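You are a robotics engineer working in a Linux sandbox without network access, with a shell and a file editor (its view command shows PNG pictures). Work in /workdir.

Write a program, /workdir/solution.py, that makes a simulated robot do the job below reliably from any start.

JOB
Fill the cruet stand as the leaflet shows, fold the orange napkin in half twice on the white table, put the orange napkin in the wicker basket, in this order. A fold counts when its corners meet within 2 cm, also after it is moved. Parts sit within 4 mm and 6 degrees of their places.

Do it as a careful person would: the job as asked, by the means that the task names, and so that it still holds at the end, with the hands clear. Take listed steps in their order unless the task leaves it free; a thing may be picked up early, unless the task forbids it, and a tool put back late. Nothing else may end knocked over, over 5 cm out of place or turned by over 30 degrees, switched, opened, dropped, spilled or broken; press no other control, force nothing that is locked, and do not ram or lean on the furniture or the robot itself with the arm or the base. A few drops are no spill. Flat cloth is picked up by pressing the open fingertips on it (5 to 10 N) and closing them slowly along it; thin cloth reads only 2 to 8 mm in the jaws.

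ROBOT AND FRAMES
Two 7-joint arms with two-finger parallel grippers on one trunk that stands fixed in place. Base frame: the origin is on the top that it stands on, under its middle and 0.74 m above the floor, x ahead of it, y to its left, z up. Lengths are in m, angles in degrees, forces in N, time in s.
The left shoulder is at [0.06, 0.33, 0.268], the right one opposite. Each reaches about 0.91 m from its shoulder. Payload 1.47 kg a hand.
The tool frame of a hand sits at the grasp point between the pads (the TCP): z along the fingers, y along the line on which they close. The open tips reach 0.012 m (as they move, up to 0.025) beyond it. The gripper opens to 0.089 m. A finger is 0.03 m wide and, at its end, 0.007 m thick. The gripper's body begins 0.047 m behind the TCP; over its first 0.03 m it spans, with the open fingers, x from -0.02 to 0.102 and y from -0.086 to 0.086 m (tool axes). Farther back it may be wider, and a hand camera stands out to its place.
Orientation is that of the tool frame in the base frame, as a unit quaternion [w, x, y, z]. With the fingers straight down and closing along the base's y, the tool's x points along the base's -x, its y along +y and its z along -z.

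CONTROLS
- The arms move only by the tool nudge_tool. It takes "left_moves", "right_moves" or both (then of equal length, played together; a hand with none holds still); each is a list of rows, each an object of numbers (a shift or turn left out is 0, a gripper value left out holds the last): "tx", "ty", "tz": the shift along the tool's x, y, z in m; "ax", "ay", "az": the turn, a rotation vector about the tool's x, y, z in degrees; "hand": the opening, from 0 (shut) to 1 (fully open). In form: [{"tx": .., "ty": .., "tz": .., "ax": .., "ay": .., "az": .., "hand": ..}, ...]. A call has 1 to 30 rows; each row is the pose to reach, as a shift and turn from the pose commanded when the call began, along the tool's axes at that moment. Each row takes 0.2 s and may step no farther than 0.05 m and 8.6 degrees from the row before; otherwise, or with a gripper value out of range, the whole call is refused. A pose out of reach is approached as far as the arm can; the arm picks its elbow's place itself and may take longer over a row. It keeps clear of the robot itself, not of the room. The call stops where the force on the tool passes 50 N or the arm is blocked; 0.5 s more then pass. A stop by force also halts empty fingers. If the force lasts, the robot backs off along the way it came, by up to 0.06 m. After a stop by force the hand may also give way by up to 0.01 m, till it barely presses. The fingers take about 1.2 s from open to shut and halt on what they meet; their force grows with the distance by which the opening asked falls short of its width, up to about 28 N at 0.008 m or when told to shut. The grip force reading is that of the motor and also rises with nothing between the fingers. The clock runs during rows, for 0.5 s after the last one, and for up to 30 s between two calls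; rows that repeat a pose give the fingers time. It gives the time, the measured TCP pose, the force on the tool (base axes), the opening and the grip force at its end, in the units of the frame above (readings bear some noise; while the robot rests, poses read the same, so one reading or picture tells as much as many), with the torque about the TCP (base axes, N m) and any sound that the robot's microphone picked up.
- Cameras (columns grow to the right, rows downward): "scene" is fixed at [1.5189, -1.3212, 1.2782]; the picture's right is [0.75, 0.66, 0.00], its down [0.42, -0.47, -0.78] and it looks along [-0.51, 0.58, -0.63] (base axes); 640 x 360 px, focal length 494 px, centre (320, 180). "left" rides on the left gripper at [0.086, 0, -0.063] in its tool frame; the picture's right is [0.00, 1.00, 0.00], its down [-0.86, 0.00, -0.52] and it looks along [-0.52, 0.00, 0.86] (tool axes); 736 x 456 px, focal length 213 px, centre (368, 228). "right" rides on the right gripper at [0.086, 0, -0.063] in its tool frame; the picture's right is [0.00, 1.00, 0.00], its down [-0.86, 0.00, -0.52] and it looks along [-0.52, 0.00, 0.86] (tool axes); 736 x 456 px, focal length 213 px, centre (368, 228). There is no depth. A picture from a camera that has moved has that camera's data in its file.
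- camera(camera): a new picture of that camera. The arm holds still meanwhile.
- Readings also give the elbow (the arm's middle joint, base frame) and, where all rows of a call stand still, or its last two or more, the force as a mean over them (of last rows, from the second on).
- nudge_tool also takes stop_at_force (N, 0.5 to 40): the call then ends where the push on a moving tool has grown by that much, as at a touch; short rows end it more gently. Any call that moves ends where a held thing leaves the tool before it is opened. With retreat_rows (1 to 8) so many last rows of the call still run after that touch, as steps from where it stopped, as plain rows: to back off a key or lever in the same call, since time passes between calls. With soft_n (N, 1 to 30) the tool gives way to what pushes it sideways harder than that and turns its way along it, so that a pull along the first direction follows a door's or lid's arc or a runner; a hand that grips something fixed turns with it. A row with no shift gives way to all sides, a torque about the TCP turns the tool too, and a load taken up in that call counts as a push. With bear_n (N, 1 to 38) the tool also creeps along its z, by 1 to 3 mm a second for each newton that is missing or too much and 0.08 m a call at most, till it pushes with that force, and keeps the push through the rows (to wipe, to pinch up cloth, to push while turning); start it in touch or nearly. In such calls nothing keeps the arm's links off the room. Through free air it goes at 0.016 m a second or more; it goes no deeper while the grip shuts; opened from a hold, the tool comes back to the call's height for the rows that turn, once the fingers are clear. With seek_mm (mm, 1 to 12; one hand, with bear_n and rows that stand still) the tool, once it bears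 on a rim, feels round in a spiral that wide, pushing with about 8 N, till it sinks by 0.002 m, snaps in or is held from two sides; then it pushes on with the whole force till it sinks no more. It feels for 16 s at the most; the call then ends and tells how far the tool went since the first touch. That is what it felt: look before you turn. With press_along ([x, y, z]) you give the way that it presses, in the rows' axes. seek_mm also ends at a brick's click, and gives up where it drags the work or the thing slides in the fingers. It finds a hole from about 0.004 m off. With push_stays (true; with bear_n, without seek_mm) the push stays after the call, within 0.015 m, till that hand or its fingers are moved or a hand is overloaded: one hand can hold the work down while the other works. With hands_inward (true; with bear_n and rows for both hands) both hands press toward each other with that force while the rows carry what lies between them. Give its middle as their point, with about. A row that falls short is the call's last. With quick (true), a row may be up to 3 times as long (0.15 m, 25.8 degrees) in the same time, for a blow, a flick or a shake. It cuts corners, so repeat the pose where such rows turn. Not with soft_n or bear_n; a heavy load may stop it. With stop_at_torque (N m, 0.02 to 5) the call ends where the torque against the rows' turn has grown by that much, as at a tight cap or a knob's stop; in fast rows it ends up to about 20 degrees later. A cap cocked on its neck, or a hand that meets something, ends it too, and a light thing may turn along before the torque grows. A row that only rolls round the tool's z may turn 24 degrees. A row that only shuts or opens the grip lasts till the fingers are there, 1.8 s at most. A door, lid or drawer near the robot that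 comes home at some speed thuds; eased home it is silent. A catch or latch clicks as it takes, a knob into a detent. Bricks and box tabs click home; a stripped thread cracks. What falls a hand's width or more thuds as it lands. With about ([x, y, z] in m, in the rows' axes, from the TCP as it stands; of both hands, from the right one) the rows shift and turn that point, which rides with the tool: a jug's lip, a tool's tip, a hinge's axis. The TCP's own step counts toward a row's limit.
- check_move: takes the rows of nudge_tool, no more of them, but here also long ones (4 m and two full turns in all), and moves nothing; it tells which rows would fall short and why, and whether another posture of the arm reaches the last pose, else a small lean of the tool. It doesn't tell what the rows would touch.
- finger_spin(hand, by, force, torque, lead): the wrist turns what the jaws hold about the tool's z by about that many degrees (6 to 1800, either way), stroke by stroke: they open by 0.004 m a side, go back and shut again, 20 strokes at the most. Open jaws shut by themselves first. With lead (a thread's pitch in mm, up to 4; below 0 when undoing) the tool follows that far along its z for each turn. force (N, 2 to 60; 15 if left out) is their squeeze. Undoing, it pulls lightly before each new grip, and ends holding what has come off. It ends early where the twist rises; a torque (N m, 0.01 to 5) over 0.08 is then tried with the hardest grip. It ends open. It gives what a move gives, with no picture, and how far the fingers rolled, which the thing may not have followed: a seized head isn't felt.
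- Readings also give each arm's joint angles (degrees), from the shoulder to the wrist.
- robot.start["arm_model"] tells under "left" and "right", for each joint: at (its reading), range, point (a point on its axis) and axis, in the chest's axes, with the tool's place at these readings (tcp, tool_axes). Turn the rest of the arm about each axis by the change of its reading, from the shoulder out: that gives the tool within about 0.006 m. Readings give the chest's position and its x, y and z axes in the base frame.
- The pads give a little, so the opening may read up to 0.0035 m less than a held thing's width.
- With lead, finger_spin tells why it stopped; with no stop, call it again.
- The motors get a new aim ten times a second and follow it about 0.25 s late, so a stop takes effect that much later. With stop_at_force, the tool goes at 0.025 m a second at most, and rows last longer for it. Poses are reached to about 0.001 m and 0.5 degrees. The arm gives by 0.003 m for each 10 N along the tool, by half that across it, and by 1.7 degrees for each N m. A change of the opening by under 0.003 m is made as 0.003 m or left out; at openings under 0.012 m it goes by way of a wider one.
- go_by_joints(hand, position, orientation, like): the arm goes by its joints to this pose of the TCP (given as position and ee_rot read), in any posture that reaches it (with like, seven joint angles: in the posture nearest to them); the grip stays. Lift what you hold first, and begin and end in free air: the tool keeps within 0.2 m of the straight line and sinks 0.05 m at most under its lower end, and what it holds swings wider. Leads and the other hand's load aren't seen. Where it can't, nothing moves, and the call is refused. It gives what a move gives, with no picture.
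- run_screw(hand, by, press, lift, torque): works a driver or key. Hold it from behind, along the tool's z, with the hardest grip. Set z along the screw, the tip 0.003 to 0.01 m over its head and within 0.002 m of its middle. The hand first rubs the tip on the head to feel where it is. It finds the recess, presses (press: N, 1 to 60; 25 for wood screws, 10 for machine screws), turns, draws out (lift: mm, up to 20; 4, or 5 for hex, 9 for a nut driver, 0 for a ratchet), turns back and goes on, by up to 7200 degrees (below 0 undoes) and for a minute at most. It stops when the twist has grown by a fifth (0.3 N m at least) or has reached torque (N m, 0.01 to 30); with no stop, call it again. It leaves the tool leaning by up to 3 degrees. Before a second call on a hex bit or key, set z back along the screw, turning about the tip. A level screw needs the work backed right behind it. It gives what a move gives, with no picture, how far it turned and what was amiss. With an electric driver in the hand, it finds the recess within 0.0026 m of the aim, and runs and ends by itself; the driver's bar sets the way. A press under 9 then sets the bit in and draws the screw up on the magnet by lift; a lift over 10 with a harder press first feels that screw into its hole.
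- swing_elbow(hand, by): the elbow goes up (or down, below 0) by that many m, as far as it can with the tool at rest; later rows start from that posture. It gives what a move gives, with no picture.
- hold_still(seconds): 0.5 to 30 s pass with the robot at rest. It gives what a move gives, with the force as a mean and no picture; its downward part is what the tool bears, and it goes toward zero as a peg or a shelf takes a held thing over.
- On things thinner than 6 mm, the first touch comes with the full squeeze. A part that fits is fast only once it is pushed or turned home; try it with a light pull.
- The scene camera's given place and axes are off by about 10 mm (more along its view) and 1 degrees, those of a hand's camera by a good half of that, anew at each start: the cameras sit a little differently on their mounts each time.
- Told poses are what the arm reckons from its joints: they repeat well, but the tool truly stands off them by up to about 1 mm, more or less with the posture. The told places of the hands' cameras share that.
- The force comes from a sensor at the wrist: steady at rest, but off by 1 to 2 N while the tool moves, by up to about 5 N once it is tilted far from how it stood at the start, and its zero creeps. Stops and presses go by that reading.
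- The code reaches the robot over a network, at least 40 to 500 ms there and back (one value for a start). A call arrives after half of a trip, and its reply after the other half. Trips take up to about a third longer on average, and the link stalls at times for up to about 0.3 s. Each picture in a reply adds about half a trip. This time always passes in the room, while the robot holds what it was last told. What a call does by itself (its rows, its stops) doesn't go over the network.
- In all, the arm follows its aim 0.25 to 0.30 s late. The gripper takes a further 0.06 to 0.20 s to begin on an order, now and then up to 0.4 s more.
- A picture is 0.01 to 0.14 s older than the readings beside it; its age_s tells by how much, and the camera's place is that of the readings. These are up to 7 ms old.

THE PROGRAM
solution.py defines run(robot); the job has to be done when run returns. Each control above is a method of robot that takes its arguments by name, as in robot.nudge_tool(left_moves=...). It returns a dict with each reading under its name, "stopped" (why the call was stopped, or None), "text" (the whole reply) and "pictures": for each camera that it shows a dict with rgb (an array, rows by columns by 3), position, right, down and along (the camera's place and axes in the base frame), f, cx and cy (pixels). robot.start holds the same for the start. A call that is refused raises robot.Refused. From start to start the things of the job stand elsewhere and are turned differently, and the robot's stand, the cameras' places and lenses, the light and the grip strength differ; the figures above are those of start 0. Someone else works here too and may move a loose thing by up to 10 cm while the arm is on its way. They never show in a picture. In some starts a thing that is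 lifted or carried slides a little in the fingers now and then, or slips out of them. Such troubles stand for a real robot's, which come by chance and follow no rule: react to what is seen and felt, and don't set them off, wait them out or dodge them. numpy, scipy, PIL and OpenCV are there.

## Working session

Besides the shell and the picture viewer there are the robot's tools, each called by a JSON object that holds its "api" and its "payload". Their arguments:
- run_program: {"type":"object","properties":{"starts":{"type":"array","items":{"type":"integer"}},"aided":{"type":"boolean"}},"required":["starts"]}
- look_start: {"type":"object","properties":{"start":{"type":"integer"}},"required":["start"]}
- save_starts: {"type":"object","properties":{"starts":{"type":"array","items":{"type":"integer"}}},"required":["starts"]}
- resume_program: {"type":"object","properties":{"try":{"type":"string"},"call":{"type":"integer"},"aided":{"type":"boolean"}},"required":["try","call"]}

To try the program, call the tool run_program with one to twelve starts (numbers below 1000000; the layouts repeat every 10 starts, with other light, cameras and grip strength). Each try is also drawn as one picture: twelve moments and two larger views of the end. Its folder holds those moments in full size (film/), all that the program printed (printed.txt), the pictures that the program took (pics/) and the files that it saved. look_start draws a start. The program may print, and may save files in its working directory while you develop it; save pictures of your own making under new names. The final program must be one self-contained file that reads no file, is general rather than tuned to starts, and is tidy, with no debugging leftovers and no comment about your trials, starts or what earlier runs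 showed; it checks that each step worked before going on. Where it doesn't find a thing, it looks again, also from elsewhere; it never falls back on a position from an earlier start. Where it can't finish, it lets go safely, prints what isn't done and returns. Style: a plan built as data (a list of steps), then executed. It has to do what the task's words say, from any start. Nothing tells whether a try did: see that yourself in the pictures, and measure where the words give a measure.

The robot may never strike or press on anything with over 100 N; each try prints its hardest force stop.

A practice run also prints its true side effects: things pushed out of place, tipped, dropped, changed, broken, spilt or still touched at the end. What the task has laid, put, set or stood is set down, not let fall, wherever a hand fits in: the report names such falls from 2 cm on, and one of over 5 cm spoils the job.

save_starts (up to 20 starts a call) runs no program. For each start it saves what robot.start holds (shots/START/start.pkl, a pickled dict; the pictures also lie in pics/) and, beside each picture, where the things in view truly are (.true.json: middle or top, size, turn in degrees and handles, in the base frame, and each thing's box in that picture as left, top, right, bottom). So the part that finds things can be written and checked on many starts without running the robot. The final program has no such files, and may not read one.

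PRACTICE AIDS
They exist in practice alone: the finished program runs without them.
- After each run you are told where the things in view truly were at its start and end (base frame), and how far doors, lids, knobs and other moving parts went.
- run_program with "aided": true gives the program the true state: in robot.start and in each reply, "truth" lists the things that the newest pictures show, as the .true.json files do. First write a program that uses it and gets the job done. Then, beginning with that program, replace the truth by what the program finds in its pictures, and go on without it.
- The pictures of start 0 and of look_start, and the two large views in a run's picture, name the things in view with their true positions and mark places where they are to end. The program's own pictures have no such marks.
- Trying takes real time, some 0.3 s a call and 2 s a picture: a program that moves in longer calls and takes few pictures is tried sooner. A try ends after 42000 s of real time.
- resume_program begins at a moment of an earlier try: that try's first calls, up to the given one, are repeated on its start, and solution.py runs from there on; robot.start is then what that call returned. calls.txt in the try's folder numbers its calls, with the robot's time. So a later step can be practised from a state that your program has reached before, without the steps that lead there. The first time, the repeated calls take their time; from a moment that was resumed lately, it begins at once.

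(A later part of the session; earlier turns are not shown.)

```bash
cd /workdir && python - <<'E'
import numpy as np, itertools
C={120:[[0.742,0.086,0.007],[0.742,0.092,0.005],[0.745,0.089,0.006],[0.738,0.087,0.007]],
121:[[0.774,0.145,0.007],[0.768,0.151,0.005],[0.773,0.15,0.007],[0.766,0.148,0.007]],
122:[[0.775,-0.083,0.007],[0.762,-0.059,0.005],[0.774,-0.067,0.006],[0.774,-0.078,0.006]],
123:[[0.759,0.211,0.008],[0.753,0.223,0.005],[0.761,0.226,0.005],[0.752,0.228,0.007]],
124:[[0.755,0.232,0.007],[0.759,0.238,0.005],[0.763,0.237,0.006],[0.753,0.235,0.007]],
125:[[0.763,0.072,0.008],[0.758,0.077,0.005],[0.762,0.078,0.006],[0.757,0.083,0.006]],
126:[[0.782,0.016,0.007],[0.773,0.019,0.005],[0.776,0.02,0.006],[0.769,0.02,0.007]],
127:[[0.738,0.076,0.007],[0.728,0.087,0.005],[0.733,0.086,0.005],[0.73,0.092,0.006]],
128:[[0.759,-0.023,0.007],[0.744,-0.025,0.005],[0.75,-0.022,0.006],[0.749,-0.018,0.007]],
129:[[0.79,-0.029,0.008],[0.779,-0.024,0.005],[0.784,-0.024,0.006],[0.779,-0.023,0.007]]}
S={120:(0.485,-0.145,90,[(0.461,-0.217),(0.461,-0.145),(0.461,-0.073),(0.527,-0.23),(0.527,-0.174),(0.527,-0.117),(0.528,-0.062)]),
121:(0.485,-0.045,90,[(0.46,-0.116),(0.46,-0.045),(0.462,0.028),(0.526,-0.129),(0.526,-0.073),(0.527,-0.017),(0.528,0.039)]),
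122:(0.485,-0.249,91,[(0.462,-0.322),(0.461,-0.25),(0.46,-0.177),(0.527,-0.334),(0.527,-0.278),(0.526,-0.221),(0.527,-0.165)]),
123:(0.467,0.053,91,[(0.444,-0.02),(0.444,0.052),(0.442,0.124),(0.509,-0.031),(0.51,0.026),(0.509,0.081),(0.509,0.137)]),
124:(0.485,0.005,90,[(0.462,-0.066),(0.461,0.006),(0.461,0.077),(0.527,-0.078),(0.527,-0.022),(0.528,0.033),(0.527,0.09)]),
125:(0.485,-0.095,90,[(0.461,-0.167),(0.462,-0.095),(0.461,-0.022),(0.527,-0.18),(0.527,-0.123),(0.527,-0.067),(0.528,-0.011)]),
126:(0.485,-0.145,90,[(0.461,-0.217),(0.461,-0.144),(0.46,-0.073),(0.527,-0.228),(0.526,-0.174),(0.527,-0.117),(0.527,-0.062)]),
127:(0.486,-0.144,90,[(0.462,-0.216),(0.462,-0.145),(0.462,-0.072),(0.528,-0.229),(0.527,-0.173),(0.527,-0.116),(0.528,-0.061)]),
128:(0.472,-0.242,89,[(0.446,-0.312),(0.448,-0.242),(0.449,-0.169),(0.512,-0.327),(0.513,-0.271),(0.514,-0.215),(0.516,-0.159)]),
129:(0.464,-0.236,92,[(0.443,-0.308),(0.44,-0.237),(0.438,-0.165),(0.509,-0.318),(0.508,-0.263),(0.506,-0.206),(0.505,-0.15)])}
P=np.array([(-.024,-.072),(-.024,0),(-.024,.072),(.042,-.084),(.042,-.028),(.042,.028),(.042,.084)])
for s,c in C.items():
    c=np.array(c); d={(i,j):np.linalg.norm(c[i]-c[j])*1e3 for i,j in itertools.combinations(range(4),2)}
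    x,y,a,p=S[s]; a=np.radians(a-90); R=np.array([[np.cos(a),-np.sin(a)],[np.sin(a),np.cos(a)]])
    e=np.linalg.norm(np.array(p)-(P@R.T+[x,y]),axis=1)*1e3
    print(s,'corners max %.1f'%max(d.values()),{k:round(v) for k,v in d.items()},'cruets max %.1f'%e.max())
E
ls runs/094_start122 runs/094_start122/pics | head -80; cat runs/094_start122/printed.txt
```

```text
120 corners max 7.3 {(0, 1): 6, (0, 2): 4, (0, 3): 4, (1, 2): 4, (1, 3): 7, (2, 3): 7} cruets max 1.4
121 corners max 8.7 {(0, 1): 9, (0, 2): 5, (0, 3): 9, (1, 2): 5, (1, 3): 4, (2, 3): 7} cruets max 1.4
122 corners max 27.4 {(0, 1): 27, (0, 2): 16, (0, 3): 5, (1, 2): 14, (1, 3): 22, (2, 3): 11} cruets max 2.3
123 corners max 18.4 {(0, 1): 14, (0, 2): 15, (0, 3): 18, (1, 2): 9, (1, 3): 5, (2, 3): 9} cruets max 1.6
124 corners max 10.2 {(0, 1): 7, (0, 2): 9, (0, 3): 4, (1, 2): 4, (1, 3): 7, (2, 3): 10} cruets max 1.4
125 corners max 12.7 {(0, 1): 8, (0, 2): 6, (0, 3): 13, (1, 2): 4, (1, 3): 6, (2, 3): 7} cruets max 1.0
126 corners max 13.6 {(0, 1): 10, (0, 2): 7, (0, 3): 14, (1, 2): 3, (1, 3): 5, (2, 3): 7} cruets max 1.4
127 corners max 17.9 {(0, 1): 15, (0, 2): 11, (0, 3): 18, (1, 2): 5, (1, 3): 5, (2, 3): 7} cruets max 1.4
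128 corners max 15.3 {(0, 1): 15, (0, 2): 9, (0, 3): 11, (1, 2): 7, (1, 3): 9, (2, 3): 4} cruets max 1.7
129 corners max 12.6 {(0, 1): 12, (0, 2): 8, (0, 3): 13, (1, 2): 5, (1, 3): 2, (2, 3): 5} cruets max 2.0
runs/094_start122:
calls.txt
film
film.png
pics
printed.txt
solution.py

runs/094_start122/pics:
000_left.json
000_left.png
000_right.json
000_right.png
000_scene.json
000_scene.png
003_left.json
003_left.png
010_right.json
010_right.png
013_right.json
013_right.png
015_right.json
015_right.png
018_right.json
018_right.png
022_left.json
022_left.png
025_left.json
025_left.png
029_left.json
029_left.png
031_left.json
031_left.png
035_right.json
035_right.png
038_right.json
038_right.png
041_right.json
041_right.png
043_right.json
043_right.png
047_right.json
047_right.png
049_right.json
049_right.png
055_right.json
055_right.png
063_right.json
063_right.png
067_right.json
067_right.png
070_right.json
070_right.png
076_right.json
076_right.png
083_right.json
083_right.png
087_right.json
087_right.png
090_right.json
090_right.png
095_right.json
095_right.png
102_right.json
102_right.png
107_right.json
107_right.png
109_right.json
109_right.png
115_right.json
115_right.png
122_right.json
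122_right.png
126_right.json
126_right.png
130_right.json
130_right.png
132_right.json
132_right.png
135_right.json
The stand is filled, and the napkin lies folded in the basket.
```

View /workdir/runs/094_start122/film.png

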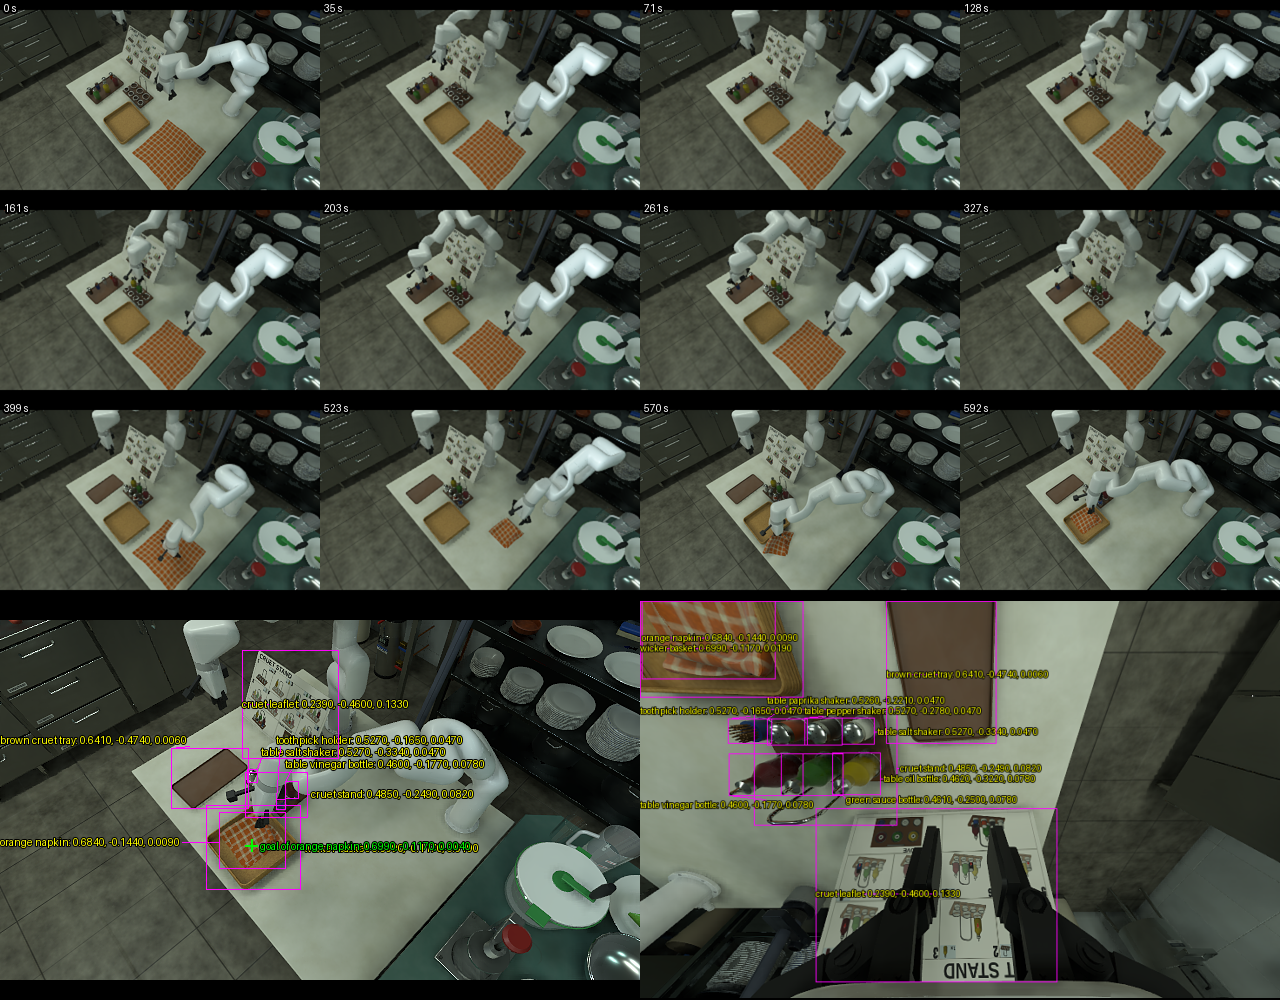

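```bash
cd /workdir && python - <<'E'
import glob,cv2,numpy as np,json
tiles=[]
for s in range(120,130):
    f=sorted(glob.glob(f'runs/094_start{s}/pics/*_left.png'))[-1]
    im=cv2.imread(f)[0:330,188:548]
    im=cv2.resize(im,None,fx=1,fy=1)
    cv2.putText(im,str(s)+' '+f.split('/')[-1][:3],(5,20),0,.7,(0,255,255),2); tiles.append(im)
cv2.imwrite('dev/ends094.png',np.vstack([np.hstack(tiles[:5]),np.hstack(tiles[5:])]))
E
head -5 runs/094_start122/calls.txt | cut -c1-250; for s in 120 121 122 123 124 125 126 127 128 129; do echo "== $s"; grep -i -c "thud\|left the tool\|slip" runs/094_start$s/calls.txt; grep -i "thud\|left the tool\|slip\|block" runs/094_start$s/calls.txt | cut -c1-200 | head -5; done
```

```text
1 1.1 s nudge_tool
2 3.9 s nudge_tool
3 4.1 s camera
4 8.4 s nudge_tool
5 11.6 s nudge_tool
== 120
0
== 121
0
== 122
0
== 123
0
== 124
0
== 125
0
== 126
0
== 127
0
== 128
0
== 129
0
```

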